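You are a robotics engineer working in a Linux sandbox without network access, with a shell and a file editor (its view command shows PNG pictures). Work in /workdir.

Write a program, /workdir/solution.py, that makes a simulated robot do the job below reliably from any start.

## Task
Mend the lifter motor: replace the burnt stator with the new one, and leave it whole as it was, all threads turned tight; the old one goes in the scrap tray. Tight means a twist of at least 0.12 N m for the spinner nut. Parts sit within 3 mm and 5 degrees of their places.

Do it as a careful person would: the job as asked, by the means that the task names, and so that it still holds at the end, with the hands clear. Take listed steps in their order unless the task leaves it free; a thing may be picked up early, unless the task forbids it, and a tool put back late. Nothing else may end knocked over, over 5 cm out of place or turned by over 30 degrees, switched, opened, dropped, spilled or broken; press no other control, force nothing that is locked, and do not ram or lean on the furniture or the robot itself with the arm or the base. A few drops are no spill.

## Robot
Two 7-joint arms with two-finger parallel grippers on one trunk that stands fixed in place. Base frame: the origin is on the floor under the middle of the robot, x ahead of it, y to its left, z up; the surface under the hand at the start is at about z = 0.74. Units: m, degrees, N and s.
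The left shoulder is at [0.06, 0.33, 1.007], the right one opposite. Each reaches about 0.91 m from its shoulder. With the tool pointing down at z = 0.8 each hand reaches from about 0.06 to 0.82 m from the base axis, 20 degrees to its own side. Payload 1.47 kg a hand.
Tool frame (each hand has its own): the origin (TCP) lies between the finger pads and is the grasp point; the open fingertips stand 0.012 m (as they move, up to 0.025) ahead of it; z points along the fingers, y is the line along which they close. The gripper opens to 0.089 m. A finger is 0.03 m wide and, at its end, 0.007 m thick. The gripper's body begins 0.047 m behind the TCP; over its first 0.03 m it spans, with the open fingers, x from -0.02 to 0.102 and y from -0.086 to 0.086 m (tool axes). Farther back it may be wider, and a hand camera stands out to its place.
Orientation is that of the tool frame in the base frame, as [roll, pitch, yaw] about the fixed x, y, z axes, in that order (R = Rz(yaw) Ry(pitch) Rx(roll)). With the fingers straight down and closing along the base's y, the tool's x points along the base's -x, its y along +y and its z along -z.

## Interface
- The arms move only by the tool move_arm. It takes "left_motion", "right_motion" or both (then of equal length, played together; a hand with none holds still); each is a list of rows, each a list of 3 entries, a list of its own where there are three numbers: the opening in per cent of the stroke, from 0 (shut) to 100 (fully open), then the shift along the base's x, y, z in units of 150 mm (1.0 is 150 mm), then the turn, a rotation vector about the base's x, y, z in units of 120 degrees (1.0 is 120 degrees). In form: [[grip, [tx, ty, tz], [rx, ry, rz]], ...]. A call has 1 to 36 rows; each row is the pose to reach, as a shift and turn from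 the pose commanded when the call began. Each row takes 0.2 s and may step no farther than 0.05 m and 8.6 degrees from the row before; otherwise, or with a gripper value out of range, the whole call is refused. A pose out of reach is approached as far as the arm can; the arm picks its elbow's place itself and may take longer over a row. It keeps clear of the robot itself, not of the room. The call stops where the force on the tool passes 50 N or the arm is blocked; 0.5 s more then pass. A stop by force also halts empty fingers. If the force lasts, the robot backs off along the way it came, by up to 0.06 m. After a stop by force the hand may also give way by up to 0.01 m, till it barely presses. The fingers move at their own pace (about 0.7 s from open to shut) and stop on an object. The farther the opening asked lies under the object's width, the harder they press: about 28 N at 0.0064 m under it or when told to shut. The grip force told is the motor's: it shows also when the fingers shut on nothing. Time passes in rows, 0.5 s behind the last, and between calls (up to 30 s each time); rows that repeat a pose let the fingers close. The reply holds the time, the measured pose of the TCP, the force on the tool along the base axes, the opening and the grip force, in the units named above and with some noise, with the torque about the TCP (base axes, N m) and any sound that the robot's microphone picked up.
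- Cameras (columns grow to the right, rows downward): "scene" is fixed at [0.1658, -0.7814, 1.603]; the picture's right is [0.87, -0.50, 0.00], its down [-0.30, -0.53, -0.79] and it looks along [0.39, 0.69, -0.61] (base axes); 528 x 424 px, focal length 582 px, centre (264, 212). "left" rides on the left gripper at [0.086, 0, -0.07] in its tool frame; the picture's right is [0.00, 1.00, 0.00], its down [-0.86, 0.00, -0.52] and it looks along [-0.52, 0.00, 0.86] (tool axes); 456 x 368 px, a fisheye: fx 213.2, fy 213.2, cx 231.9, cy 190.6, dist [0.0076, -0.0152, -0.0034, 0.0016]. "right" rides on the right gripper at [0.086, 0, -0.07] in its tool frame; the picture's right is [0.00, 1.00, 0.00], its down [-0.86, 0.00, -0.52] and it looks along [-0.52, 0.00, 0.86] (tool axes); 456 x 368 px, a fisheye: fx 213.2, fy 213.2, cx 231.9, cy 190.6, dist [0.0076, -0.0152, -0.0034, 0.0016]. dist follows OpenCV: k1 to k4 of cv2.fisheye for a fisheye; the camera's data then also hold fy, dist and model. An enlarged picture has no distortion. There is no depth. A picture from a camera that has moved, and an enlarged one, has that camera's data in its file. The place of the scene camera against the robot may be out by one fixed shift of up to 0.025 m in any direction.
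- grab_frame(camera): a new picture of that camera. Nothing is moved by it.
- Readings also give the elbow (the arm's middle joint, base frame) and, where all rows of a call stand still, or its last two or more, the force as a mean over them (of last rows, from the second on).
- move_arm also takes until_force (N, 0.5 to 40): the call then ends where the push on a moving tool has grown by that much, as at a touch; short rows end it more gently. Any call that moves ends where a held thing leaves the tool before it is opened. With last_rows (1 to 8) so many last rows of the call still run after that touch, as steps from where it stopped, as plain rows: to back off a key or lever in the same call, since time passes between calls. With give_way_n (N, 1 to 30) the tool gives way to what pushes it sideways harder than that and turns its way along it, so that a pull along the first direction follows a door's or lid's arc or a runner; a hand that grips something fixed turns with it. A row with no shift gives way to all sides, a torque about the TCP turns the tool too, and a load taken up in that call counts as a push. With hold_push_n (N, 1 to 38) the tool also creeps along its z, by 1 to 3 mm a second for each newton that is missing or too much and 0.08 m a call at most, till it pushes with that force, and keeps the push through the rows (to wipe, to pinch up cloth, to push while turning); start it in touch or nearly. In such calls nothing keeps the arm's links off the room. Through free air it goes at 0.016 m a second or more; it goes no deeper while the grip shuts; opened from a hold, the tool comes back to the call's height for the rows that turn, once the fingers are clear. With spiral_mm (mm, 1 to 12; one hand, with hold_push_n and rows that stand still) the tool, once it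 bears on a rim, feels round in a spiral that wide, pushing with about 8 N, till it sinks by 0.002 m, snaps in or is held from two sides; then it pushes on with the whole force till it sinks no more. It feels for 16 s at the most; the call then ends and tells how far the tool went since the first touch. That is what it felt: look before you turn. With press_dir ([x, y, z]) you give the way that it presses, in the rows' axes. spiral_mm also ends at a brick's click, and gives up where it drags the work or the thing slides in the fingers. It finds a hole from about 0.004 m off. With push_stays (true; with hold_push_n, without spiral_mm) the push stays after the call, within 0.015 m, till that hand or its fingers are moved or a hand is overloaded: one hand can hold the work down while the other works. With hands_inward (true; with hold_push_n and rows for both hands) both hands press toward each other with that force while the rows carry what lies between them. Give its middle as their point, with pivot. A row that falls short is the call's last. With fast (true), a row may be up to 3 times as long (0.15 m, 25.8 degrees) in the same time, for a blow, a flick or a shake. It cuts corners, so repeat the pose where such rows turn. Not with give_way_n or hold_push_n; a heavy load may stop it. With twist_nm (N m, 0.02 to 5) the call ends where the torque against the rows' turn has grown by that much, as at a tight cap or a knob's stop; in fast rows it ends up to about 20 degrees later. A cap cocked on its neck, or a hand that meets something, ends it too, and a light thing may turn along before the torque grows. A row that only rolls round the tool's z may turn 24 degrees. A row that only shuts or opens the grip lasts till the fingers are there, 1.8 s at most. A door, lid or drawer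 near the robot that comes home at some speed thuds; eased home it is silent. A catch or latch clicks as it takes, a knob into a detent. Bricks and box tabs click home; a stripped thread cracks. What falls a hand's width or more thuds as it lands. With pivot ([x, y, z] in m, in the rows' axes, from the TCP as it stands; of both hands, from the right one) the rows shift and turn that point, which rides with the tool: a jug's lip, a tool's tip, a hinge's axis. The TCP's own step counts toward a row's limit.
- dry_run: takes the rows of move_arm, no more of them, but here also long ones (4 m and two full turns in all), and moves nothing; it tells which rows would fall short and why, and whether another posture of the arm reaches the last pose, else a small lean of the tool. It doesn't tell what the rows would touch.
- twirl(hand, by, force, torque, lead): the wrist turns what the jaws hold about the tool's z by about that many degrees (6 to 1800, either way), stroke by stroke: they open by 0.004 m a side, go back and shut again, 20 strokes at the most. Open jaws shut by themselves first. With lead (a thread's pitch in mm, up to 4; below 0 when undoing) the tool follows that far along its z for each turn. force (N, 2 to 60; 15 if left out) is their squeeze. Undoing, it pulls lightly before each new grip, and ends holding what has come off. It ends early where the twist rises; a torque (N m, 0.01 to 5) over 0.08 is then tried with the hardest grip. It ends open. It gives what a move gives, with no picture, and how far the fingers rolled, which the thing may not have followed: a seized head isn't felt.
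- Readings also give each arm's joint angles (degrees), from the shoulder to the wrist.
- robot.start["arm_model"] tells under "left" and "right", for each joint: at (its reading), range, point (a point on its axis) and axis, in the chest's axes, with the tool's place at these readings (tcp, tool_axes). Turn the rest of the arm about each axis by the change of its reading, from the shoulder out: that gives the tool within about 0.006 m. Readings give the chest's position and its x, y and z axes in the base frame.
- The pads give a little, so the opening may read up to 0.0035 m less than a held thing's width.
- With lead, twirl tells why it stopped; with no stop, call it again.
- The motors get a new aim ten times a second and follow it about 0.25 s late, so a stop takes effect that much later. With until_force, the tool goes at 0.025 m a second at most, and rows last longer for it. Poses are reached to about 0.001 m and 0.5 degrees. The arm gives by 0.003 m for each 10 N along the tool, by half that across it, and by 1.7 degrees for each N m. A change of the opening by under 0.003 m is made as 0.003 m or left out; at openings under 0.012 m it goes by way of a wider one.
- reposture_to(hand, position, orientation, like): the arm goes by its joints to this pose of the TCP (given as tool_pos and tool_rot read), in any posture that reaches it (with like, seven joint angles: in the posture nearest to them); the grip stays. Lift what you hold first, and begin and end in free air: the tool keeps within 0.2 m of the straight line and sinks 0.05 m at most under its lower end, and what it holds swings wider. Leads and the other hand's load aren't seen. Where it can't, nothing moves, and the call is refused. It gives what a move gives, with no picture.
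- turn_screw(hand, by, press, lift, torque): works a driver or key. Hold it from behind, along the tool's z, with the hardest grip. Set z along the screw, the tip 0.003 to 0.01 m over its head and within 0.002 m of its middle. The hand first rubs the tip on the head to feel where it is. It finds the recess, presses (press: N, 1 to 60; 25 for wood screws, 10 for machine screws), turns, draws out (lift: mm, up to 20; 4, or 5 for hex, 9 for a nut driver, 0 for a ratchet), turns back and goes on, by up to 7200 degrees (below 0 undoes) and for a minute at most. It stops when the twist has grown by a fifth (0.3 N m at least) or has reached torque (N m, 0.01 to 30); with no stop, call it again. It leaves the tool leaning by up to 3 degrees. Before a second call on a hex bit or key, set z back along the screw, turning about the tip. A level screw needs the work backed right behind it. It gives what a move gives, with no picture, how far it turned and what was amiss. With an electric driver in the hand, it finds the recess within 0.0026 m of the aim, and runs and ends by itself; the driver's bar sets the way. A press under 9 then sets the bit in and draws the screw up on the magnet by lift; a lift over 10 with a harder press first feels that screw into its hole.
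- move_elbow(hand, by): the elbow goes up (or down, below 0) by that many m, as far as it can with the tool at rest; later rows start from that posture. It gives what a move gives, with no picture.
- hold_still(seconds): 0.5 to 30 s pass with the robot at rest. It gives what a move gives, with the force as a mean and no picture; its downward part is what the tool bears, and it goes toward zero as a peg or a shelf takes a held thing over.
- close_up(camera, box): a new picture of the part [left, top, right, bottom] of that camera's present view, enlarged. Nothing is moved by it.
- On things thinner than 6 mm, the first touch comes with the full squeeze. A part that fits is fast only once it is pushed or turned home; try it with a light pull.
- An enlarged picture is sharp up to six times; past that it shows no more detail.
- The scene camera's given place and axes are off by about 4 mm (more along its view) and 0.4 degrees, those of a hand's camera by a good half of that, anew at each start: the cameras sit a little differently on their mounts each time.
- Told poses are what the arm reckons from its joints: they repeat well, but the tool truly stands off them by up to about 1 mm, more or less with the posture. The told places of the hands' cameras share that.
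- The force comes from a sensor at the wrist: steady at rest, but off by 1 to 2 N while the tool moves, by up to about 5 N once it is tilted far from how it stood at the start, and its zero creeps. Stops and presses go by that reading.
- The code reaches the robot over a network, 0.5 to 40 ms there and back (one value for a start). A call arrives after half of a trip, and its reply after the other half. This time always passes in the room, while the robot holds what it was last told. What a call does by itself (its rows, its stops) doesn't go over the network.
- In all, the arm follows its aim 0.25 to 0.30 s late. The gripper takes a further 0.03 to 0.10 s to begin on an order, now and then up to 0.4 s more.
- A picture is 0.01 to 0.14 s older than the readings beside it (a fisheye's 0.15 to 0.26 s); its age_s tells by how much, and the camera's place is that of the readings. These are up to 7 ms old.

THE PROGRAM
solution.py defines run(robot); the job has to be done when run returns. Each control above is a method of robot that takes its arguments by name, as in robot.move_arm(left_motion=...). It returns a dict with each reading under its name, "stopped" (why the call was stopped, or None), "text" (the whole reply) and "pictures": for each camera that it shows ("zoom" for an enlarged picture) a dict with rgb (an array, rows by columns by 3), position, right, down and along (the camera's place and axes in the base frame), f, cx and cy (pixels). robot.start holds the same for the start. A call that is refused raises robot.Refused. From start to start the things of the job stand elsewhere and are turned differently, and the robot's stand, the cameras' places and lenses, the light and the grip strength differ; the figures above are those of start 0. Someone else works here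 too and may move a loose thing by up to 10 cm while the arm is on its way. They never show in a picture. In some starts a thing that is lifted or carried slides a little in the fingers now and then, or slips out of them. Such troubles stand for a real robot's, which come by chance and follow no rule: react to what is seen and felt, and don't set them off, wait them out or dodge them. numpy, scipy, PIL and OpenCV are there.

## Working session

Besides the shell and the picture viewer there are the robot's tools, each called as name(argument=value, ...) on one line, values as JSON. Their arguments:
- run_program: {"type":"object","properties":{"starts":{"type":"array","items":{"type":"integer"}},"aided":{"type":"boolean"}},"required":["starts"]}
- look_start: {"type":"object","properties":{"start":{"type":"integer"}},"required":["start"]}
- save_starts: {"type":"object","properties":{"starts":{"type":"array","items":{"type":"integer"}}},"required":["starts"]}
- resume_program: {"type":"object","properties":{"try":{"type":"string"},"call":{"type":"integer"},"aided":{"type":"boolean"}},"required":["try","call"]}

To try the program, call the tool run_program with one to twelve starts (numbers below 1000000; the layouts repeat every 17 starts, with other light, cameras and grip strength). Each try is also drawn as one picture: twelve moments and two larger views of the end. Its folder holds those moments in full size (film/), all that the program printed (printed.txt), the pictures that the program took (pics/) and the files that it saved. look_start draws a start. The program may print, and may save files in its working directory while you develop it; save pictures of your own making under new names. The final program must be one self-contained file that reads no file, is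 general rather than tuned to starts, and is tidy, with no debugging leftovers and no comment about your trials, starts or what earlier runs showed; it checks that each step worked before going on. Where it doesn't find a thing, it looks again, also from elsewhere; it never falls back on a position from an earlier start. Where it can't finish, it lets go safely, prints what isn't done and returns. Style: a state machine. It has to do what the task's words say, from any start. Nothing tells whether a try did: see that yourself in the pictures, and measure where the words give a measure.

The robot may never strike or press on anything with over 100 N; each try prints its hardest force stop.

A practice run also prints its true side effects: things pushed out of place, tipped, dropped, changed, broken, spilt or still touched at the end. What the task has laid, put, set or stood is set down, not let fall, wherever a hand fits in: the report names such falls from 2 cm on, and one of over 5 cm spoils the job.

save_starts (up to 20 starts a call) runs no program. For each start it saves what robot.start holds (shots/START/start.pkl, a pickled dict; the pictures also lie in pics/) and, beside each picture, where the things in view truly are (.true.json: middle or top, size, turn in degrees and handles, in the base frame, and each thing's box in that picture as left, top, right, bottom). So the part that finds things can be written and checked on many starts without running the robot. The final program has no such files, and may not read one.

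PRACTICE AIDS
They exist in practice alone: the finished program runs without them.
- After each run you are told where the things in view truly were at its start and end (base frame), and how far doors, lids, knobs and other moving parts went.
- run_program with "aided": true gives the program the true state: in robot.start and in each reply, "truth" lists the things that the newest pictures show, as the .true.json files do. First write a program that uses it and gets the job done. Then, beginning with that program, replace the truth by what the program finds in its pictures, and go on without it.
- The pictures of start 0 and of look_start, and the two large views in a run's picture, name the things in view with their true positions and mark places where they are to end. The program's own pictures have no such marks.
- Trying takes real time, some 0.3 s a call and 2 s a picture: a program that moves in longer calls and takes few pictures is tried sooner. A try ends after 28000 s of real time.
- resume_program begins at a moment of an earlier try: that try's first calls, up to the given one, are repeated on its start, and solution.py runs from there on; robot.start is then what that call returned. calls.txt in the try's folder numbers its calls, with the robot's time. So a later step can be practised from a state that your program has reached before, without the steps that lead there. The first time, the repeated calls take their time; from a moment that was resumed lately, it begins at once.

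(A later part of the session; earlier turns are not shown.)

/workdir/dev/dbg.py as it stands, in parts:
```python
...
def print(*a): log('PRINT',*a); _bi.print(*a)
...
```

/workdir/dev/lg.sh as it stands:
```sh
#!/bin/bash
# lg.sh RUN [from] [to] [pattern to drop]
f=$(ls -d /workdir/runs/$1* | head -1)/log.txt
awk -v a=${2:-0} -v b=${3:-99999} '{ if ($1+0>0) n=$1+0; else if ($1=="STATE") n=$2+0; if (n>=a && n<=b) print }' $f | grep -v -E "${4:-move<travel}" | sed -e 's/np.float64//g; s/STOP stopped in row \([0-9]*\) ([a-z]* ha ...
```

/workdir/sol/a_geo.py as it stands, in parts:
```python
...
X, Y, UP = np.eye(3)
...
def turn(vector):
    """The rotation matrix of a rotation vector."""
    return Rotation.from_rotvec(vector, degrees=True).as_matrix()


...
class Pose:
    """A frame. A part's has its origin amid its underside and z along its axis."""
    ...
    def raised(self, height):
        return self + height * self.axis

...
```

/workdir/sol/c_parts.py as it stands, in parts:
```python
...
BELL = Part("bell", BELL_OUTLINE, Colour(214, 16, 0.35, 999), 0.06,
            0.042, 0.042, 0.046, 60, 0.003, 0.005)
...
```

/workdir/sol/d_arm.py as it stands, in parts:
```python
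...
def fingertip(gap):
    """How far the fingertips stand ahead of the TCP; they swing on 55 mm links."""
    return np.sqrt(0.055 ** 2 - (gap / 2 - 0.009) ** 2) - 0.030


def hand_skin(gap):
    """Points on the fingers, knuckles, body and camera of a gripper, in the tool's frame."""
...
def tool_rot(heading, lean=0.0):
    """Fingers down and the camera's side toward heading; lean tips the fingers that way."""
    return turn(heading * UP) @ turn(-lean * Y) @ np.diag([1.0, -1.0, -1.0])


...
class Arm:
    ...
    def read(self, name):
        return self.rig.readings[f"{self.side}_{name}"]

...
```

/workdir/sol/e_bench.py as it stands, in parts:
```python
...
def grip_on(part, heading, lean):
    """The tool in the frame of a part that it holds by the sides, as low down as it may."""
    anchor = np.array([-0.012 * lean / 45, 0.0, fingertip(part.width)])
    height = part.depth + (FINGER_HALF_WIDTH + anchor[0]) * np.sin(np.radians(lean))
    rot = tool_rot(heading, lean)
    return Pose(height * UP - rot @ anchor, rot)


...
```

run_program(starts=[0,1,2,4,9,11,13,14], aided=true)

```text
start 0: the program ran to its end; ended at 517 s after 226 calls; force stops 0; side effects: none; picture: runs/020_start0/film.png
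truly, at the start (base frame, m): new stator middle [0.596, -0.175, 0.761], turned 148.0 degrees; lifter propeller middle [0.64, 0.03, 0.808], turned -90.0 degrees; propeller washer middle [0.64, 0.03, 0.816], turned -90.0 degrees; motor bell middle [0.64, 0.03, 0.804], turned -90.0 degrees; spinner nut middle [0.64, 0.03, 0.832], turned -90.0 degrees; scrap tray top [0.704, -0.086, 0.758], turned 122.0 degrees; motor boom middle [0.64, 0.096, 0.774], turned -90.0 degrees; motor repair board middle [0.64, 0.03, 0.755], turned -90.0 degrees
truly, at the end (base frame, m): new stator middle [0.64, 0.031, 0.785], turned 150.0 degrees; lifter propeller middle [0.672, 0.135, 0.759], turned -91.0 degrees; propeller washer middle [0.56, -0.088, 0.757], turned -106.0 degrees; motor bell middle [0.64, 0.031, 0.804], turned -150.0 degrees; spinner nut middle [0.569, -0.02, 0.766], turned 0.0 degrees; burnt stator middle [0.704, -0.085, 0.765], turned -88.0 degrees; scrap tray top [0.704, -0.085, 0.758], turned 122.0 degrees; orange crew t-shirt middle [0.399, -0.55, 0.77], its own corners (two of the hem, then the upper outer ends) [[0.321, -0.529, 0.742], [0.387, -0.579, 0.745], [0.386, -0.636, 0.741], [0.343, -0.461, 0.741]], the middle of its top edge [0.497, -0.575, 0.749], 18% lying open; motor boom middle [0.64, 0.096, 0.774], turned -90.0 degrees; video plug middle [0.453, 0.658, 0.746], turned 90.0 degrees; scrap tray middle [0.704, -0.085, 0.766], turned 122.0 degrees; motor repair board middle [0.64, 0.031, 0.755], turned -90.0 degrees
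Setback while trying to fit the bell: it does not snap home.
Setback while trying to fit the propeller: no hand has room to take the propeller.
Setback while trying to fit the propeller: no hand has room to take the propeller.
Setback while trying to fit the propeller: no hand has room to take the propeller.
Setback while trying to fit the propeller: no hand has room to take the propeller.
Setback while trying to fit the propeller: no hand has room to take the propeller.
Setback while trying to fit the propeller: no hand has room to take the propeller.
Not done: could not fit the propeller, nor do what follows.

start 1: the program ran to its end; ended at 919 s after 363 calls; force stops 0; side effects: none; picture: runs/020_start1/film.png
truly, at the start (base frame, m): new stator middle [0.708, 0.103, 0.761], turned 44.0 degrees; lifter propeller middle [0.74, 0.18, 0.808], turned -90.0 degrees; propeller washer middle [0.74, 0.18, 0.816], turned -90.0 degrees; motor bell middle [0.74, 0.18, 0.804], turned -90.0 degrees; spinner nut middle [0.74, 0.18, 0.832], turned -90.0 degrees; scrap tray top [0.751, -0.054, 0.754], turned -57.0 degrees; motor boom middle [0.74, 0.245, 0.774], turned -90.0 degrees; motor repair board middle [0.74, 0.18, 0.755], turned -90.0 degrees
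truly, at the end (base frame, m): new stator middle [0.74, 0.18, 0.785], turned 89.0 degrees; lifter propeller middle [0.739, 0.18, 0.808], turned -92.0 degrees; propeller washer middle [0.739, 0.18, 0.816], turned 125.0 degrees; motor bell middle [0.74, 0.18, 0.804], turned -91.0 degrees; spinner nut middle [0.74, 0.18, 0.832], turned -118.0 degrees; burnt stator middle [0.752, -0.058, 0.76], turned 167.0 degrees; scrap tray top [0.751, -0.056, 0.753], turned -57.0 degrees; orange crew t-shirt middle [0.498, -0.4, 0.77], its own corners (two of the hem, then the upper outer ends) [[0.421, -0.379, 0.742], [0.487, -0.429, 0.745], [0.486, -0.486, 0.741], [0.443, -0.311, 0.741]], the middle of its top edge [0.597, -0.425, 0.749], 18% lying open; motor boom middle [0.74, 0.246, 0.774], turned -90.0 degrees; motor repair board middle [0.74, 0.18, 0.755], turned -90.0 degrees
Setback while trying to lay the burnt stator in the scrap tray: the right arm stopped in row 5 (right hand): the held thing left the tool; the commanded pose is now the measured one.
Setback while trying to fit the washer: it does not slide on.
The motor is mended, and the burnt stator lies in the scrap tray.

start 2: the program ran to its end; ended at 955 s after 398 calls; force stops 0; side effects: none; picture: runs/020_start2/film.png
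truly, at the start (base frame, m): new stator middle [0.689, -0.028, 0.761], turned -99.0 degrees; lifter propeller middle [0.69, 0.08, 0.808], turned -90.0 degrees; propeller washer middle [0.69, 0.08, 0.816], turned -90.0 degrees; motor bell middle [0.69, 0.08, 0.804], turned -90.0 degrees; spinner nut middle [0.69, 0.08, 0.832], turned -90.0 degrees; scrap tray top [0.784, 0.0, 0.758], turned -147.0 degrees; motor boom middle [0.69, 0.146, 0.774], turned -90.0 degrees; motor repair board middle [0.69, 0.08, 0.755], turned -90.0 degrees
truly, at the end (base frame, m): new stator middle [0.69, 0.08, 0.785], turned -91.0 degrees; lifter propeller middle [0.69, 0.08, 0.808], turned -89.0 degrees; propeller washer middle [0.69, 0.08, 0.816], turned -83.0 degrees; motor bell middle [0.69, 0.08, 0.804], turned -90.0 degrees; spinner nut middle [0.69, 0.08, 0.832], turned -5.0 degrees; burnt stator middle [0.785, 0.0, 0.765], turned -118.0 degrees; scrap tray top [0.784, 0.0, 0.758], turned -147.0 degrees; orange crew t-shirt middle [0.449, -0.5, 0.77], its own corners (two of the hem, then the upper outer ends) [[0.371, -0.479, 0.742], [0.437, -0.529, 0.745], [0.436, -0.586, 0.741], [0.393, -0.411, 0.741]], the middle of its top edge [0.547, -0.525, 0.749], 18% lying open; motor boom middle [0.69, 0.145, 0.774], turned -90.0 degrees; motor repair board middle [0.69, 0.08, 0.755], turned -90.0 degrees; video plug middle [0.503, 0.708, 0.746], turned 90.0 degrees
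Setback while trying to fit the bell: it does not snap home.
Setback while trying to fit the bell: the bell is no longer where it was.
Setback while trying to fit the bell: it does not snap home.
Setback while trying to fit the bell: it does not snap home.
Setback while trying to fit the bell: it does not snap home.
The motor is mended, and the burnt stator lies in the scrap tray.

start 4: the program ran to its end; ended at 878 s after 348 calls; force stops 0; side effects: none; picture: runs/020_start4/film.png
truly, at the start (base frame, m): new stator middle [0.72, -0.189, 0.756], turned 40.0 degrees; lifter propeller middle [0.64, 0.03, 0.808], turned -90.0 degrees; propeller washer middle [0.64, 0.03, 0.816], turned -90.0 degrees; motor bell middle [0.64, 0.03, 0.804], turned -90.0 degrees; spinner nut middle [0.64, 0.03, 0.832], turned -90.0 degrees; scrap tray top [0.735, -0.081, 0.758], turned -5.0 degrees; motor boom middle [0.64, 0.096, 0.774], turned -90.0 degrees; motor repair board middle [0.64, 0.03, 0.755], turned -90.0 degrees
truly, at the end (base frame, m): new stator middle [0.64, 0.03, 0.785], turned -180.0 degrees; lifter propeller middle [0.64, 0.03, 0.808], turned -90.0 degrees; propeller washer middle [0.641, 0.03, 0.816], turned -98.0 degrees; motor bell middle [0.64, 0.03, 0.804], turned 150.0 degrees; spinner nut middle [0.64, 0.03, 0.832], turned 17.0 degrees; burnt stator middle [0.735, -0.079, 0.765], turned -36.0 degrees; scrap tray top [0.735, -0.081, 0.758], turned -5.0 degrees; orange crew t-shirt middle [0.399, -0.55, 0.77], its own corners (two of the hem, then the upper outer ends) [[0.321, -0.529, 0.742], [0.387, -0.579, 0.745], [0.386, -0.636, 0.741], [0.343, -0.461, 0.741]], the middle of its top edge [0.497, -0.575, 0.749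], 18% lying open; motor boom middle [0.64, 0.096, 0.774], turned -90.0 degrees; video plug middle [0.453, 0.658, 0.746], turned 90.0 degrees; motor repair board middle [0.64, 0.03, 0.755], turned -90.0 degrees; scrap tray middle [0.735, -0.081, 0.766], turned -5.0 degrees
Setback while trying to fit the bell: it does not snap home.
The motor is mended, and the burnt stator lies in the scrap tray.

start 9: the program ran to its end; ended at 658 s after 357 calls; force stops 0; side effects: mt boom was pushed out of place; picture: runs/020_start9/film.png
truly, at the start (base frame, m): new stator middle [0.689, -0.152, 0.747], turned 95.0 degrees; lifter propeller middle [0.64, 0.08, 0.808], turned -90.0 degrees; propeller washer middle [0.64, 0.08, 0.816], turned -90.0 degrees; motor bell middle [0.64, 0.08, 0.804], turned -90.0 degrees; spinner nut middle [0.64, 0.08, 0.832], turned -90.0 degrees; scrap tray top [0.728, 0.124, 0.758], turned 179.0 degrees; motor boom middle [0.64, 0.146, 0.774], turned -90.0 degrees; motor repair board middle [0.64, 0.08, 0.755], turned -90.0 degrees; scrap tray middle [0.728, 0.124, 0.766], turned 179.0 degrees; orange crew t-shirt middle [0.399, -0.5, 0.77], its own corners (two of the hem, then the upper outer ends) [[0.321, -0.479, 0.742], [0.387, -0.529, 0.745], [0.386, -0.586, 0.741], [0.343, -0.411, 0.741]], the middle of its top edge [0.497, -0.525, 0.749], 18% lying open
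truly, at the end (base frame, m): new stator middle [0.579, -0.088, 0.786], turned 14.0 degrees; lifter propeller middle [0.639, -0.019, 0.76], turned 5.0 degrees; propeller washer middle [0.56, 0.201, 0.757], turned -75.0 degrees; motor bell middle [0.578, -0.089, 0.805], turned 134.0 degrees; spinner nut middle [0.56, 0.009, 0.766], turned -99.0 degrees; burnt stator middle [0.729, 0.124, 0.765], turned -166.0 degrees; scrap tray top [0.728, 0.124, 0.758], turned 179.0 degrees; orange crew t-shirt middle [0.399, -0.5, 0.77], its own corners (two of the hem, then the upper outer ends) [[0.321, -0.479, 0.742], [0.387, -0.529, 0.745], [0.386, -0.586, 0.741], [0.343, -0.411, 0.741]], the middle of its top edge [0.497, -0.525, 0.749], 18% lying open; motor repair board middle [0.64, 0.08, 0.755], turned -90.0 degrees; scrap tray middle [0.728, 0.124, 0.766], turned 179.0 degrees; motor boom middle [0.596, -0.025, 0.778], turned -106.0 degrees; video plug middle [0.453, 0.708, 0.746], turned 90.0 degrees
Setback while trying to fit the new stator: the fingers did not get down beside the new stator.
Setback while trying to fit the bell: the left arm stopped in row 5 (left hand): the held thing left the tool; the commanded pose is now the measured one.
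Setback while trying to fit the bell: it does not snap home.
Setback while trying to fit the bell: the bell is no longer where it was.
Setback while trying to fit the bell: the bell is no longer where it was.
Setback while trying to fit the bell: the bell is no longer where it was.
Setback while trying to fit the bell: the bell is no longer where it was.
Not done: could not fit the bell, nor do what follows.

start 11: the program ran to its end; ended at 713 s after 249 calls; force stops 0; side effects: none; picture: runs/020_start11/film.png
truly, at the start (base frame, m): new stator middle [0.715, 0.163, 0.761], turned -23.0 degrees; lifter propeller middle [0.64, 0.18, 0.808], turned -90.0 degrees; propeller washer middle [0.64, 0.18, 0.816], turned -90.0 degrees; motor bell middle [0.64, 0.18, 0.804], turned -90.0 degrees; spinner nut middle [0.64, 0.18, 0.832], turned -90.0 degrees; scrap tray top [0.677, -0.037, 0.756], turned 179.0 degrees; motor boom middle [0.64, 0.245, 0.774], turned -90.0 degrees; scrap tray middle [0.677, -0.04, 0.763], turned 179.0 degrees; motor repair board middle [0.64, 0.18, 0.755], turned -90.0 degrees
truly, at the end (base frame, m): new stator middle [0.64, 0.18, 0.785], turned 1.0 degrees; lifter propeller middle [0.64, 0.18, 0.808], turned -90.0 degrees; propeller washer middle [0.64, 0.18, 0.816], turned -89.0 degrees; motor bell middle [0.64, 0.18, 0.804], turned -90.0 degrees; spinner nut middle [0.64, 0.18, 0.832], turned -149.0 degrees; burnt stator middle [0.677, -0.057, 0.757], turned 136.0 degrees; scrap tray top [0.677, -0.04, 0.755], turned 180.0 degrees; orange crew t-shirt middle [0.398, -0.4, 0.77], its own corners (two of the hem, then the upper outer ends) [[0.321, -0.379, 0.742], [0.387, -0.429, 0.745], [0.386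, -0.486, 0.741], [0.343, -0.311, 0.741]], the middle of its top edge [0.497, -0.425, 0.749], 18% lying open; motor boom middle [0.64, 0.246, 0.774], turned -90.0 degrees; motor repair board middle [0.64, 0.18, 0.755], turned -90.0 degrees; scrap tray middle [0.677, -0.043, 0.762], turned 180.0 degrees
The motor is mended, and the burnt stator lies in the scrap tray.

start 13: the program ran to its end; ended at 564 s after 283 calls; force stops 0; side effects: none; picture: runs/020_start13/film.png
truly, at the start (base frame, m): new stator middle [0.682, -0.141, 0.755], turned 50.0 degrees; lifter propeller middle [0.69, 0.08, 0.808], turned -90.0 degrees; propeller washer middle [0.69, 0.08, 0.816], turned -90.0 degrees; motor bell middle [0.69, 0.08, 0.804], turned -90.0 degrees; spinner nut middle [0.69, 0.08, 0.832], turned -90.0 degrees; scrap tray top [0.769, -0.013, 0.758], turned 41.0 degrees; motor boom middle [0.69, 0.146, 0.774], turned -90.0 degrees; motor repair board middle [0.69, 0.08, 0.755], turned -90.0 degrees
truly, at the end (base frame, m): new stator middle [0.69, 0.081, 0.785], turned -179.0 degrees; lifter propeller middle [0.643, 0.188, 0.759], turned -94.0 degrees; propeller washer middle [0.599, -0.05, 0.757], turned -104.0 degrees; motor bell middle [0.69, 0.081, 0.804], turned -91.0 degrees; spinner nut middle [0.609, 0.01, 0.766], turned -104.0 degrees; burnt stator middle [0.77, -0.013, 0.765], turned -109.0 degrees; scrap tray top [0.769, -0.013, 0.758], turned 41.0 degrees; orange crew t-shirt middle [0.449, -0.5, 0.77], its own corners (two of the hem, then the upper outer ends) [[0.371, -0.479, 0.742], [0.437, -0.529, 0.745], [0.436, -0.586, 0.741], [0.393, -0.411, 0.741]], the middle of its top edge [0.547, -0.525, 0.749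], 18% lying open; motor boom middle [0.69, 0.146, 0.774], turned -90.0 degrees; motor repair board middle [0.69, 0.08, 0.755], turned -90.0 degrees; video plug middle [0.503, 0.708, 0.746], turned 90.0 degrees
Setback while trying to fit the propeller: no hand has room to take the propeller.
Setback while trying to fit the propeller: no hand has room to take the propeller.
Setback while trying to fit the propeller: no hand has room to take the propeller.
Setback while trying to fit the propeller: no hand has room to take the propeller.
Setback while trying to fit the propeller: no hand has room to take the propeller.
Setback while trying to fit the propeller: no hand has room to take the propeller.
Not done: could not fit the propeller, nor do what follows.

start 14: the program ran to its end; ended at 770 s after 314 calls; force stops 1, the hardest at 50 N; side effects: none; picture: runs/020_start14/film.png
truly, at the start (base frame, m): new stator middle [0.777, 0.205, 0.761], turned -26.0 degrees; lifter propeller middle [0.69, 0.18, 0.808], turned -90.0 degrees; propeller washer middle [0.69, 0.18, 0.816], turned -90.0 degrees; motor bell middle [0.69, 0.18, 0.804], turned -90.0 degrees; spinner nut middle [0.69, 0.18, 0.832], turned -90.0 degrees; scrap tray top [0.703, 0.013, 0.758], turned 84.0 degrees; motor boom middle [0.69, 0.246, 0.774], turned -90.0 degrees; motor repair board middle [0.69, 0.18, 0.755], turned -90.0 degrees; scrap tray middle [0.703, 0.013, 0.766], turned 84.0 degrees
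truly, at the end (base frame, m): new stator middle [0.69, 0.181, 0.785], turned -30.0 degrees; lifter propeller middle [0.69, 0.181, 0.808], turned -91.0 degrees; propeller washer middle [0.691, 0.18, 0.816], turned -157.0 degrees; motor bell middle [0.69, 0.181, 0.804], turned -88.0 degrees; spinner nut middle [0.69, 0.181, 0.832], turned 8.0 degrees; burnt stator middle [0.704, 0.013, 0.765], turned -81.0 degrees; scrap tray top [0.703, 0.013, 0.758], turned 84.0 degrees; orange crew t-shirt middle [0.448, -0.4, 0.77], its own corners (two of the hem, then the upper outer ends) [[0.371, -0.379, 0.742], [0.437, -0.429, 0.745], [0.436, -0.486, 0.741], [0.393, -0.311, 0.741]], the middle of its top edge [0.547, -0.425, 0.749], 18% lying open; motor boom middle [0.69, 0.246, 0.774], turned -90.0 degrees; motor repair board middle [0.69, 0.18, 0.755], turned -90.0 degrees
Setback while trying to pull off the bell: it does not come off.
The motor is mended, and the burnt stator lies in the scrap tray.
```

```bash
cd /workdir; for s in 0 2 4 9; do echo == $s; grep -E "snap_on|feel<slide_on" runs/020_start$s/log.txt | sed -e 's/STOP stopped in row \([0-9]*\) ([a-z]* hand): the force on the tool changed[a-z ]*/TOUCH\1/' | cut -c1-190 | head -12; done
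```

```text
== 0
  149 feel<slide_on<fit R 25 [0.6409, 0.0301, 0.8051] [-180.0, 0.0, 29.4] J7 -9.9 F [-0.8, -0.3, 1.2] g 0.0347 {'until_force': 8} STOP stopped in row 22 (right hand): the force on the tool c
  170 feel<slide_on<fit L 23 [0.6411, 0.0298, 0.8109] [-179.9, -0.1, -30.2] J7 -4.0 F [-1.2, -0.4, 0.1] g 0.0421 {'until_force': 8} TOUCH20
  171 press<snap_on<fit L 7 [0.6443, 0.0279, 0.8006] [179.9, -0.8, -30.3] J7 -4.2 F [-5.56, 1.36, 13.66] g 0.0421 {'hold_push_n': 24}  
  172 press<snap_on<fit L 7 [0.6423, 0.0291, 0.8018] [-179.9, -0.3, -30.2] J7 -3.9 F [0.77, -1.78, 4.13] g 0.0421 {'hold_push_n': 1}  
  173 press<snap_on<fit L 7 [0.6446, 0.0276, 0.7995] [180.0, -0.9, -30.2] J7 -4.0 F [-8.49, 3.74, 24.28] g 0.0421 {'hold_push_n': 34}  
  174 press<snap_on<fit L 7 [0.6426, 0.0289, 0.8017] [-180.0, -0.4, -30.2] J7 -3.9 F [1.17, -2.3, 6.97] g 0.0416 {'hold_push_n': 1}  
  207 feel<slide_on<fit L 23 [0.6406, 0.0303, 0.8111] [-180.0, 0.5, -75.3] J7 -44.1 F [-0.1, 0.0, 0.5] g 0.0412 {'until_force': 8} TOUCH20
  208 press<snap_on<fit L 7 [0.6408, 0.0293, 0.8078] [-179.8, 0.2, -75.1] J7 -43.9 F [-8.61, 4.49, 17.72] g 0.0412 {'hold_push_n': 24}  ['heard: snap']
  209 press<snap_on<fit L 7 [0.6404, 0.0299, 0.808] [-179.9, 0.3, -75.3] J7 -44.1 F [-1.03, 0.15, 4.07] g 0.0412 {'hold_push_n': 1}  
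== 2
  145 feel<slide_on<fit R 25 [0.6884, 0.0801, 0.808] [-179.9, -14.9, 30.3] J7 2.2 F [-4.45, -2.57, 6.55] g 0.0348 {'until_force': 8} STOP stopped in row 24 (right hand): the force on the too
  166 feel<slide_on<fit L 23 [0.6913, 0.0799, 0.8112] [179.6, 0.1, -30.3] J7 -5.4 F [0.1, 0.7, 1.6] g 0.042 {'until_force': 8} TOUCH20
  167 press<snap_on<fit L 7 [0.6939, 0.0783, 0.8005] [179.8, -0.7, -30.3] J7 -5.2 F [-3.06, 2.62, 13.85] g 0.042 {'hold_push_n': 24}  
  168 press<snap_on<fit L 7 [0.6919, 0.0793, 0.8022] [179.7, -0.2, -30.3] J7 -5.2 F [2.54, 0.4, 4.68] g 0.042 {'hold_push_n': 1}  
  169 press<snap_on<fit L 7 [0.6946, 0.078, 0.7989] [179.7, -0.9, -30.3] J7 -5.3 F [-6.67, 4.19, 22.94] g 0.042 {'hold_push_n': 34}  
  170 press<snap_on<fit L 7 [0.6922, 0.0789, 0.8017] [179.8, -0.3, -30.4] J7 -5.3 F [2.54, -0.28, 7.41] g 0.0417 {'hold_push_n': 1}  
  208 feel<slide_on<fit L 23 [0.6912, 0.0808, 0.8115] [-179.9, -0.1, -89.9] J7 -60.2 F [0.1, 0.8, 1.7] g 0.042 {'until_force': 8} TOUCH20
  209 press<snap_on<fit L 7 [0.6913, 0.0791, 0.8008] [-179.6, -0.4, -90.0] J7 -60.2 F [-6.46, 2.83, 14.78] g 0.042 {'hold_push_n': 24}  
  210 press<snap_on<fit L 7 [0.6906, 0.0804, 0.8024] [-179.9, -0.1, -89.9] J7 -60.1 F [-0.52, -0.34, 4.3] g 0.042 {'hold_push_n': 1}  
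  211 press<snap_on<fit L 7 [0.6917, 0.0792, 0.7998] [-179.9, -0.4, -90.0] J7 -60.4 F [-10.89, 4.56, 22.97] g 0.042 {'hold_push_n': 34}  
  212 press<snap_on<fit L 7 [0.6906, 0.0799, 0.8013] [-179.8, -0.2, -89.9] J7 -60.1 F [-1.38, 0.45, 7.37] g 0.042 {'hold_push_n': 1}  
  242 feel<slide_on<fit L 23 [0.6904, 0.0804, 0.8106] [179.9, 0.1, -30.2] J7 4.2 F [-0.2, 1.4, 1.5] g 0.042 {'until_force': 8} TOUCH20
== 4
  193 feel<slide_on<fit R 25 [0.6379, 0.0298, 0.8072] [179.5, -14.8, 45.1] J7 -4.3 F [-0.4, 0.0, 0.0] g 0.0336 {'until_force': 8} STOP stopped in row 23 (right hand): the force on the tool c
  213 feel<slide_on<fit L 23 [0.6408, 0.0303, 0.8105] [-179.8, -0.1, -29.8] J7 -7.7 F [-1.2, 0.1, 1.1] g 0.042 {'until_force': 8} TOUCH19
  214 press<snap_on<fit L 7 [0.6438, 0.0286, 0.8008] [-179.8, -0.8, -29.8] J7 -7.8 F [-4.86, 2.11, 14.17] g 0.042 {'hold_push_n': 24}  
  215 press<snap_on<fit L 7 [0.6415, 0.0294, 0.8026] [-179.8, -0.4, -29.8] J7 -7.7 F [1.37, -1.51, 4.09] g 0.042 {'hold_push_n': 1}  
  216 press<snap_on<fit L 7 [0.6442, 0.0281, 0.7989] [179.9, -1.0, -29.8] J7 -7.9 F [-8.33, 3.0, 23.14] g 0.042 {'hold_push_n': 34}  
  217 press<snap_on<fit L 7 [0.642, 0.029, 0.8015] [-179.8, -0.4, -29.9] J7 -7.5 F [0.65, -1.56, 7.59] g 0.0416 {'hold_push_n': 1}  
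  249 feel<slide_on<fit L 23 [0.6411, 0.0306, 0.8111] [-179.9, 0.2, -149.8] J7 -119.0 F [-1.2, 0.6, 1.8] g 0.042 {'until_force': 8} TOUCH20
  250 press<snap_on<fit L 7 [0.6428, 0.031, 0.8008] [-179.6, 0.5, -149.8] J7 -118.8 F [-5.91, 3.67, 14.87] g 0.042 {'hold_push_n': 24}  
  251 press<snap_on<fit L 7 [0.6413, 0.031, 0.8023] [-179.9, 0.2, -149.8] J7 -118.9 F [-0.11, 0.59, 4.15] g 0.042 {'hold_push_n': 1}  
  252 press<snap_on<fit L 7 [0.6428, 0.0307, 0.799] [-179.9, 0.6, -149.7] J7 -118.5 F [-10.57, 6.08, 23.3] g 0.042 {'hold_push_n': 34}  ['heard: snap']
  253 press<snap_on<fit L 7 [0.642, 0.0309, 0.8001] [-179.9, 0.5, -149.9] J7 -118.5 F [-0.31, 0.99, 6.44] g 0.042 {'hold_push_n': 1}  
  275 feel<slide_on<fit L 31 [0.641, 0.0309, 0.8309] [179.7, -0.3, -91.0] J7 -60.8 F [-0.5, 0.3, 1.6] g 0.0181 {'until_force': 8} TOUCH28
== 9
  206 feel<slide_on<fit R 25 [0.635, 0.0783, 0.8086] [-179.8, -30.2, 29.9] J7 15.3 F [0.3, 0.0, 0.3] g 0.0348 {'until_force': 8} STOP stopped in row 23 (right hand): the force on the tool ch
  268 feel<slide_on<fit L 23 [0.6405, 0.0796, 0.8105] [-179.8, -0.1, -89.5] J7 -63.9 F [-0.3, 1.5, 1.2] g 0.042 {'until_force': 8} TOUCH20
  269 press<snap_on<fit L 7 [0.6414, 0.0781, 0.8014] [-179.5, -0.3, -89.6] J7 -63.8 F [-7.32, 3.65, 15.5] g 0.042 {'hold_push_n': 24}  
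  270 press<snap_on<fit L 7 [0.6401, 0.0787, 0.8011] [-179.8, -0.3, -89.6] J7 -63.9 F [-0.76, -0.64, 3.34] g 0.042 {'hold_push_n': 1}  ['heard: snap']
  271 press<snap_on<fit L 7 [0.6408, 0.0784, 0.799] [-179.7, -0.3, -89.6] J7 -63.8 F [-12.43, 4.23, 24.65] g 0.042 {'hold_push_n': 34}  
  272 press<snap_on<fit L 7 [0.6404, 0.0784, 0.8002] [-179.6, -0.3, -89.6] J7 -63.8 F [-1.08, -1.13, 5.81] g 0.042 {'hold_push_n': 1}  
```

```bash
cd /workdir; for s in 0 1 2 4 9 11 13 14; do echo == $s; grep -E "feel<pull_off<_run_code R|grasp<pull_off" -A0 runs/020_start$s/log.txt | grep -v '^--' | sed -e 's/STOP stopped in row \([0-9]*\) ([a-z]* hand): the force on the tool changed[a-z ]*/TOUCH\1/' | cut -c1-250 ; grep -A3 -E "feel<pull_off<_run_code R" runs/020_start$s/log.txt | grep -E "HOLD" ;  grep -A4 -E "feel<lift<pull_off" runs/020_start$s/log.txt | grep -E "HOLD|FIT" | cut -c1-150; done; grep -n "pull off" runs/020_start14/log.txt
```

```text
== 0
  96 grip<grasp<pull_off R 4 [0.6317, 0.0265, 0.8141] [179.8, -44.9, 29.8] J7 4.5 F [-0.68, 0.2, 1.18] g 0.0421   
  97 feel<pull_off<_run_code R 17 [0.6325, 0.0264, 0.8294] [179.8, -45.1, 29.8] J7 4.3 F [1.23, -0.19, 0.03] g 0.0421 {'until_force': 35}  ['heard: pop']
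  HOLD bell shift [0.  0.1 0.9] turn 0.8
  99 FIT measure_hold bell 0.94 [0.6402 0.0296 0.8363] tilt 0.8 yaw -0.3 moved [ 0.6  0.2 -0.7] err [-0.5 -0.2  0.3] true tilt 1 yaw -90.0
  HOLD bell shift [0.  0.1 0.9] turn 0.8
== 1
  102 grip<grasp<pull_off R 4 [0.7331, 0.1763, 0.8134] [179.7, -44.7, 29.7] J7 31.5 F [-1.04, -1.73, 0.26] g 0.042   
  103 feel<pull_off<_run_code R 17 [0.7329, 0.1765, 0.8294] [179.7, -44.8, 29.7] J7 31.1 F [0.11, 0.0, -0.56] g 0.042 {'until_force': 35}  ['heard: pop']
  HOLD bell shift [0.2 0.1 0. ] turn 0.0
  105 FIT measure_hold bell 0.86 [0.7389 0.1809 0.8367] tilt 1.7 yaw -0.5 moved [-0.2 -0.3 -0.6] err [-0.6  0.3  0.7] true tilt 2 yaw -90.0
  HOLD bell shift [0.2 0.1 0. ] turn 0.0
== 2
  97 grip<grasp<pull_off R 4 [0.6823, 0.0757, 0.8131] [179.7, -45.2, 30.4] J7 25.5 F [-1.22, 0.09, 1.33] g 0.042   
  98 feel<pull_off<_run_code R 17 [0.6828, 0.0759, 0.8289] [179.7, -45.1, 30.4] J7 25.0 F [-0.89, 0.1, -0.61] g 0.042 {'until_force': 35}  ['heard: pop']
  HOLD bell shift [-0.4  0.   0.3] turn 1.9
  100 FIT measure_hold bell 0.96 [0.6899 0.0802 0.8357] tilt 1.8 yaw 0.2 moved [-0.1 -0.  -0.5] err [ 0.5  0.6 -0.3] true tilt 2 yaw -90.0
  HOLD bell shift [-0.4  0.   0.3] turn 1.9
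== 4
  134 grip<grasp<pull_off R 4 [0.6321, 0.0272, 0.8118] [179.4, -44.7, 30.2] J7 29.9 F [1.44, -0.41, -0.27] g 0.042   
  135 feel<pull_off<_run_code R 17 [0.6319, 0.0279, 0.8276] [179.6, -44.7, 30.4] J7 29.6 F [0.23, 0.16, -0.82] g 0.042 {'until_force': 35}  ['heard: pop']
  HOLD bell shift [-0.3  0.1  0.2] turn 1.8
  137 FIT measure_hold bell 0.88 [0.639  0.0319 0.8355] tilt 2.2 yaw 0.2 moved [ 0.  -0.1 -0.4] err [-0.3  0.4 -1.5] true tilt 2 yaw -90.0
  HOLD bell shift [-0.3  0.1  0.2] turn 1.8
== 9
  113 grip<grasp<pull_off R 4 [0.6339, 0.0763, 0.8136] [179.8, -45.1, 30.5] J7 20.3 F [0.06, 0.22, 0.0] g 0.042   
  114 feel<pull_off<_run_code R 17 [0.6338, 0.0759, 0.8289] [179.9, -45.1, 30.5] J7 20.0 F [0.22, 0.06, -0.55] g 0.042 {'until_force': 35}  ['heard: pop']
  HOLD bell shift [-1.6  0.2 -0. ] turn 0.0
  116 FIT measure_hold bell 0.90 [0.6402 0.0802 0.836 ] tilt 0.2 yaw 0.4 moved [-0.8 -0.7 -0.6] err [ 0.1  0.2 -1. ] true tilt 0 yaw -90.0
  HOLD bell shift [-1.6  0.2 -0. ] turn 0.0
== 11
  96 grip<grasp<pull_off R 4 [0.6347, 0.1745, 0.8129] [-180.0, -45.1, 45.5] J7 20.8 F [0.46, -0.12, 0.48] g 0.0418   
  97 feel<pull_off<_run_code R 17 [0.6347, 0.1745, 0.8285] [-180.0, -45.1, 45.5] J7 20.2 F [0.43, -0.61, 0.06] g 0.0418 {'until_force': 35}  ['heard: pop']
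  HOLD bell shift [-0.5 -0.   0. ] turn 0.0
  99 FIT measure_hold bell 0.93 [0.6402 0.1795 0.8364] tilt 1.2 yaw 0.5 moved [-0.5 -0.4 -0.4] err [ 0.5 -0.2 -0.6] true tilt 1 yaw -90.0
  HOLD bell shift [-0.5 -0.   0. ] turn 0.0
== 13
  126 grip<grasp<pull_off R 4 [0.6822, 0.0756, 0.8135] [179.6, -45.3, 30.3] J7 33.2 F [-0.69, -0.04, -0.01] g 0.042   
  127 feel<pull_off<_run_code R 17 [0.6824, 0.0765, 0.8297] [179.8, -45.4, 30.1] J7 32.7 F [-0.34, 0.12, -0.48] g 0.042 {'until_force': 35}  ['heard: pop']
  HOLD bell shift [-0.3 -0.2  0.6] turn 2.1
  129 FIT measure_hold bell 0.93 [0.6899 0.0805 0.8365] tilt 1.8 yaw -0.0 moved [ 0.1  0.3 -0.6] err [ 0.5 -0.1 -0.5] true tilt 2 yaw -90.0
  HOLD bell shift [-0.3 -0.2  0.6] turn 2.1
== 14
  100 grip<grasp<pull_off R 4 [0.6841, 0.1733, 0.8131] [-180.0, -45.1, 45.5] J7 5.2 F [0.81, -2.02, -0.06] g 0.042   
  101 feel<pull_off<_run_code R 17 [0.6841, 0.1765, 0.8241] [179.5, -45.5, 45.8] J7 5.6 F [0.6, 0.0, -0.1] g 0.042 {'until_force': 35} STOP stopped in row 10 (left hand): the force on the tool passed its limit at 50 N (the readings are from after the
  126 grip<grasp<pull_off R 4 [0.6836, 0.1755, 0.815] [180.0, -45.0, 32.3] J7 44.0 F [0.05, 0.34, -0.35] g 0.042   ['stops so far: 1, the hardest at 50 N']
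  127 feel<pull_off<_run_code R 17 [0.6837, 0.1747, 0.8302] [179.9, -45.0, 32.4] J7 42.9 F [0.15, 0.01, -0.65] g 0.042 {'until_force': 35}  ['stops so far: 1, the hardest at 50 N']
  HOLD bell shift [ 0.5 -0.2  0. ] turn 0.0
  129 FIT measure_hold bell 0.94 [0.6902 0.1791 0.8381] tilt 0.1 yaw 2.3 moved [ 0.2  0.3 -0.1] err [0.2 0.1 0.1] true tilt 0 yaw -88.0
  HOLD bell shift [ 0.5 -0.2  0. ] turn 0.0
106:PRINT Setback while trying to pull off the bell: it does not come off.
```

```bash
cd /workdir; W=420 dev/lg.sh 020_start14 88 126 'move<travel|FIT'; for s in 0 1 2 4 9 11 13; do grep -E "pull_off<_run_code L" runs/020_start$s/log.txt | cut -c1-130; done
```

```text
 91 grip<pull_off<_run_code L 4 [0.6897, 0.2648, 0.8694] [150.1, -0.2, 0.3] J7 -22.4 F [-0.24, 1.82, -0.48] g 0.0 
 92 move<pull_off<_run_code L 4 [0.6907, 0.2644, 0.8697] [150.1, -0.2, 0.3] J7 -22.3 F [-0.19, 1.81, -0.43] g 0.0 
 93 feel<lower<pull_off L 20 [0.6903, 0.2638, 0.8039] [150.1, -0.2, 0.3] J7 -26.3 F [-0.21, 1.87, -0.44] g 0.0 {'uf': 6} 
 94 feel<pull_off<_run_code L 13 [0.691, 0.2644, 0.7945] [150.1, -0.1, 0.3] J7 -26.8 F [-0.7, 1.7, 0.4] g 0.0 {'uf': 4} TOUCH10
 95 move<pull_off<_run_code L 4 [0.6911, 0.2645, 0.7944] [150.1, -0.3, 0.4] J7 -26.9 F [-1.94, 2.68, 3.87] g 0.0 
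 PLAN bell ((56.3), 'right', 'head', 45, 'lean', 45, 'turn', (0.0))
 98 move<reach<pull_off R 4 [0.6844, 0.1737, 0.8692] [-180.0, -45.1, 45.6] J7 4.5 F [0.1, -0.26, -0.05] g 0.0548 
 99 feel<reach<pull_off R 26 [0.6838, 0.1743, 0.8128] [-180.0, -45.1, 45.6] J7 5.1 F [0.41, -0.23, -0.26] g 0.0548 {'uf': 4} 
 100 grip<grasp<pull_off R 4 [0.6841, 0.1733, 0.8131] [-180.0, -45.1, 45.5] J7 5.2 F [0.81, -2.02, -0.06] g 0.042 
 101 feel<pull_off<_run_code R 17 [0.6841, 0.1765, 0.8241] [179.5, -45.5, 45.8] J7 5.6 F [0.6, 0.0, -0.1] g 0.042 {'uf': 35} STOP stopped in row 10 (left hand): the force on the tool passed its limit at 50 N (the readings are from after the stop); the commanded pose is now the measured one ['heard: pop', 'stops so far: 1, the hardest at 50 N']
PRINT Setback while trying to pull off the bell: it does not come off.
 102 grip<recover<_run_code R 4 [0.6839, 0.1752, 0.823] [179.4, -45.1, 45.9] J7 5.5 F [0.36, -0.01, 0.07] g 0.0556 ['stops so far: 1, the hardest at 50 N']
 103 move<recover<_run_code R 5 [0.6843, 0.1753, 0.869] [179.4, -45.1, 45.9] J7 4.7 F [0.15, -0.01, -0.12] g 0.0556 ['stops so far: 1, the hardest at 50 N']
 104 move<recover<_run_code L 5 [0.6911, 0.2649, 0.8697] [150.1, 0.0, 0.3] J7 -21.8 F [-0.29, 1.86, -0.17] g 0.0 ['stops so far: 1, the hardest at 50 N']
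STATE 104 PULL_OFF bell t 315.4
 117 grip<pull_off<_run_code L 4 [0.6896, 0.2644, 0.8703] [150.0, 0.2, 0.1] J7 -21.3 F [-0.38, 1.82, -0.47] g 0.0 ['stops so far: 1, the hardest at 50 N']
 118 move<pull_off<_run_code L 4 [0.6906, 0.264, 0.8706] [150.0, 0.2, 0.1] J7 -21.2 F [-0.33, 1.85, -0.37] g 0.0 ['stops so far: 1, the hardest at 50 N']
 119 feel<lower<pull_off L 20 [0.6902, 0.264, 0.8055] [150.0, 0.2, 0.1] J7 -25.1 F [-0.34, 1.74, -0.36] g 0.0 {'uf': 6} ['stops so far: 1, the hardest at 50 N']
 120 feel<pull_off<_run_code L 13 [0.6906, 0.2641, 0.7946] [150.0, 0.2, 0.1] J7 -25.7 F [-2.98, 2.29, 4.23] g 0.0 {'uf': 4} TOUCH12 ['stops so far: 1, the hardest at 50 N']
 121 move<pull_off<_run_code L 4 [0.6908, 0.2643, 0.7944] [150.0, 0.1, 0.1] J7 -25.8 F [-2.38, 2.21, 4.07] g 0.0 ['stops so far: 1, the hardest at 50 N']
 PLAN bell ((56.4), 'right', 'head', 32, 'lean', 45, 'turn', (0.0))
 124 move<reach<pull_off R 4 [0.6839, 0.1751, 0.8708] [-179.7, -44.7, 31.9] J7 39.5 F [0.15, -0.59, -0.53] g 0.0556 ['stops so far: 1, the hardest at 50 N']
 125 feel<reach<pull_off R 26 [0.6832, 0.1745, 0.8146] [-179.7, -44.7, 31.9] J7 43.6 F [0.29, -0.38, -0.66] g 0.0556 {'uf': 4} ['stops so far: 1, the hardest at 50 N']
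 126 grip<grasp<pull_off R 4 [0.6836, 0.1755, 0.815] [180.0, -45.0, 32.3] J7 44.0 F [0.05, 0.34, -0.35] g 0.042 ['stops so far: 1, the hardest at 50 N']
  87 grip<pull_off<_run_code L 4 [0.6403, 0.1149, 0.8707] [149.8, -0.1, 0.0] J7 -15.2 F [0.49, 0.19, -0.74] g 0.0   
  88 move<pull_off<_run_code L 4 [0.6397, 0.1137, 0.8698] [149.8, -0.1, 0.0] J7 -15.3 F [0.24, 0.39, -0.97] g 0.0   
  90 feel<pull_off<_run_code L 13 [0.6405, 0.1142, 0.7957] [149.8, -0.1, 0.0] J7 -21.2 F [0.0, 0.0, -0.5] g 0.0 {'until_force': 4}
  91 move<pull_off<_run_code L 4 [0.6408, 0.1141, 0.7956] [150.0, 0.0, 0.1] J7 -20.9 F [-0.04, 1.31, 2.35] g 0.0   
  100 move<pull_off<_run_code L 5 [0.6399, 0.1504, 0.853] [150.0, 0.1, 0.0] J7 -19.1 F [-0.02, 0.29, -0.99] g 0.0   
  93 grip<pull_off<_run_code L 4 [0.7396, 0.2662, 0.8705] [149.8, -0.1, 0.3] J7 -13.2 F [-0.51, 0.44, 0.2] g 0.0   
  94 move<pull_off<_run_code L 4 [0.7393, 0.2643, 0.8705] [149.8, -0.1, 0.3] J7 -13.1 F [-0.42, 0.4, 0.44] g 0.0   
  96 feel<pull_off<_run_code L 13 [0.7394, 0.2649, 0.7953] [149.8, 0.0, 0.3] J7 -16.9 F [-0.2, 0.5, 1.3] g 0.0 {'until_force': 4} 
  97 move<pull_off<_run_code L 4 [0.7395, 0.2649, 0.7951] [149.7, -0.1, 0.2] J7 -17.0 F [-2.32, 0.61, 4.79] g 0.0   
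  106 move<pull_off<_run_code L 5 [0.7398, 0.3006, 0.8529] [149.8, -0.1, 0.3] J7 -16.1 F [-0.61, 0.2, 0.76] g 0.0   
  88 grip<pull_off<_run_code L 4 [0.6899, 0.1645, 0.8701] [149.8, 0.0, 0.0] J7 -13.9 F [0.31, 0.1, 0.63] g 0.0   
  89 move<pull_off<_run_code L 4 [0.6898, 0.1629, 0.8701] [149.8, 0.0, -0.1] J7 -13.8 F [0.39, 0.47, 0.54] g 0.0   
  91 feel<pull_off<_run_code L 13 [0.6897, 0.1632, 0.7955] [149.8, 0.0, -0.1] J7 -18.5 F [0.1, 0.2, 1.5] g 0.0 {'until_force': 4} 
  92 move<pull_off<_run_code L 4 [0.6898, 0.1633, 0.7952] [149.7, -0.1, -0.1] J7 -18.6 F [-1.49, 0.72, 5.01] g 0.0   
  101 move<pull_off<_run_code L 5 [0.6898, 0.1999, 0.8529] [149.8, 0.0, 0.0] J7 -17.6 F [0.58, 0.3, 0.56] g 0.0   
  125 grip<pull_off<_run_code L 4 [0.6396, 0.1153, 0.8692] [149.9, 0.2, 0.3] J7 -17.5 F [-0.34, 0.96, -0.5] g 0.0   
  126 move<pull_off<_run_code L 4 [0.6392, 0.1143, 0.8706] [149.9, 0.2, 0.3] J7 -17.3 F [-0.2, 0.63, -0.35] g 0.0   
  128 feel<pull_off<_run_code L 13 [0.6399, 0.1146, 0.7954] [149.9, 0.2, 0.3] J7 -23.5 F [0.4, 1.0, 0.2] g 0.0 {'until_force': 4} 
  129 move<pull_off<_run_code L 4 [0.6399, 0.1146, 0.7953] [149.9, 0.1, 0.3] J7 -23.6 F [-0.79, 2.16, 2.76] g 0.0   
  138 move<pull_off<_run_code L 5 [0.6396, 0.15, 0.8529] [149.9, 0.2, 0.3] J7 -21.6 F [-0.36, 0.92, -0.34] g 0.0   
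  104 grip<pull_off<_run_code L 4 [0.6401, 0.1637, 0.8691] [150.0, 0.0, 0.0] J7 -26.8 F [-0.12, 0.73, -0.12] g 0.0   
  105 move<pull_off<_run_code L 4 [0.6401, 0.1637, 0.8691] [150.0, 0.0, 0.0] J7 -26.8 F [-0.1, 0.74, -0.15] g 0.0   
  107 feel<pull_off<_run_code L 13 [0.6403, 0.1633, 0.7948] [150.0, 0.0, 0.0] J7 -32.8 F [-0.2, 1.0, 0.4] g 0.0 {'until_force': 4}
  108 move<pull_off<_run_code L 4 [0.6406, 0.1636, 0.7946] [149.9, -0.1, 0.0] J7 -32.9 F [-1.98, 1.48, 4.82] g 0.0   
  117 move<pull_off<_run_code L 5 [0.6403, 0.1994, 0.8525] [150.0, 0.0, 0.0] J7 -31.0 F [-0.32, 1.23, -0.05] g 0.0   
  87 grip<pull_off<_run_code L 4 [0.6396, 0.2647, 0.8702] [150.1, 0.2, -0.3] J7 3.7 F [-0.25, 0.06, -0.21] g 0.0   
  88 move<pull_off<_run_code L 4 [0.6401, 0.2638, 0.8703] [150.1, 0.2, -0.3] J7 3.8 F [-0.22, -0.12, -0.11] g 0.0   
  90 feel<pull_off<_run_code L 13 [0.6402, 0.2637, 0.7954] [150.0, 0.2, -0.3] J7 2.3 F [-0.3, -0.2, 0.3] g 0.0 {'until_force': 4} 
  91 move<pull_off<_run_code L 4 [0.6402, 0.2637, 0.7952] [150.0, 0.1, -0.3] J7 2.2 F [-2.36, 0.71, 4.98] g 0.0   
  100 move<pull_off<_run_code L 5 [0.64, 0.2999, 0.8526] [150.1, 0.2, -0.3] J7 0.9 F [-0.6, 0.15, 0.06] g 0.0   
  117 grip<pull_off<_run_code L 4 [0.6898, 0.1643, 0.8704] [150.2, 0.2, -0.1] J7 -16.7 F [0.62, -0.37, -0.75] g 0.0   
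  118 move<pull_off<_run_code L 4 [0.6898, 0.1643, 0.8704] [150.2, 0.2, -0.1] J7 -16.7 F [0.62, -0.31, -0.75] g 0.0   
  120 feel<pull_off<_run_code L 13 [0.6896, 0.1636, 0.7953] [150.2, 0.2, -0.1] J7 -22.0 F [0.8, -0.4, -0.1] g 0.0 {'until_force': 
  121 move<pull_off<_run_code L 4 [0.6896, 0.1636, 0.7952] [150.1, 0.1, -0.1] J7 -22.1 F [-0.62, -0.02, 2.44] g 0.0   
  130 move<pull_off<_run_code L 5 [0.6893, 0.1996, 0.8525] [150.2, 0.2, -0.1] J7 -20.8 F [0.63, -0.43, -0.81] g 0.0   
```

```bash
cd /workdir; ls runs/020_start14/film; cat > dev/t4.py <<'EOF'
exec(open('/workdir/dev/off.py').read())
from scipy.spatial import cKDTree
motor=Pose((0,0,0))
for side,y in ((30,0.072),(35,0.072),(40,0.072),(30,0.085),(40,0.085)):
  rot=turn(-side*X)@tool_rot(0)
  press=Pose((0,y,-0.002),rot).raised(-fingertip(0))
  H=cKDTree(press(hand_skin(0)))
  out=[]
  for head in (0,15,30,45,60):
    t=motor.raised(BELL.seat)@grip_on(BELL,head,45)
    out.append('%d: %s'%(head,' '.join('%.0f'%(1000*H.query((t+dz*UP)(hand_skin(0.055)))[0].min()) for dz in (0,0.012,0.03,0.056))))
  print(side,y,' | '.join(out))
EOF
python dev/t4.py; sed -n 98,103p runs/020_start14/calls.txt; ls runs/020_start14/pics | sed -n '70,100p' | grep png | tr '\n' ' '
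```

```text
00_0s.png
01_21s.png
02_100s.png
03_195s.png
04_232s.png
05_278s.png
06_328s.png
07_387s.png
08_457s.png
09_535s.png
10_639s.png
11_770s.png
30 0.072 0: 2 5 6 8 | 15: 15 17 16 15 | 30: 31 26 20 23 | 45: 33 32 26 25 | 60: 37 40 29 28
35 0.072 0: 5 2 11 19 | 15: 17 19 23 27 | 30: 33 32 26 29 | 45: 35 38 32 30 | 60: 40 43 35 34
40 0.072 0: 2 8 15 29 | 15: 18 21 29 35 | 30: 35 38 33 35 | 45: 37 41 38 37 | 60: 42 45 42 40
30 0.085 0: 1 6 13 21 | 15: 18 22 27 28 | 30: 37 37 33 35 | 45: 45 43 37 37 | 60: 50 50 41 40
40 0.085 0: 13 15 24 38 | 15: 26 28 38 48 | 30: 45 47 46 47 | 45: 50 53 50 49 | 60: 54 57 54 53
98 300.8 s move_arm
99 306.6 s move_arm
100 308.3 s move_arm
101 310.7 s move_arm
102 312.4 s move_arm
103 313.9 s move_arm
093_zoom.png 099_zoom.png 100_zoom.png 102_zoom.png 103_zoom.png 105_zoom.png 113_zoom.png 124_zoom.png 126_zoom.png 129_zoom.png 130_zoom.png 134_zoom.png 142_zoom.png 148_zoom.png 154_zoom.png 160_zoom.png 
```

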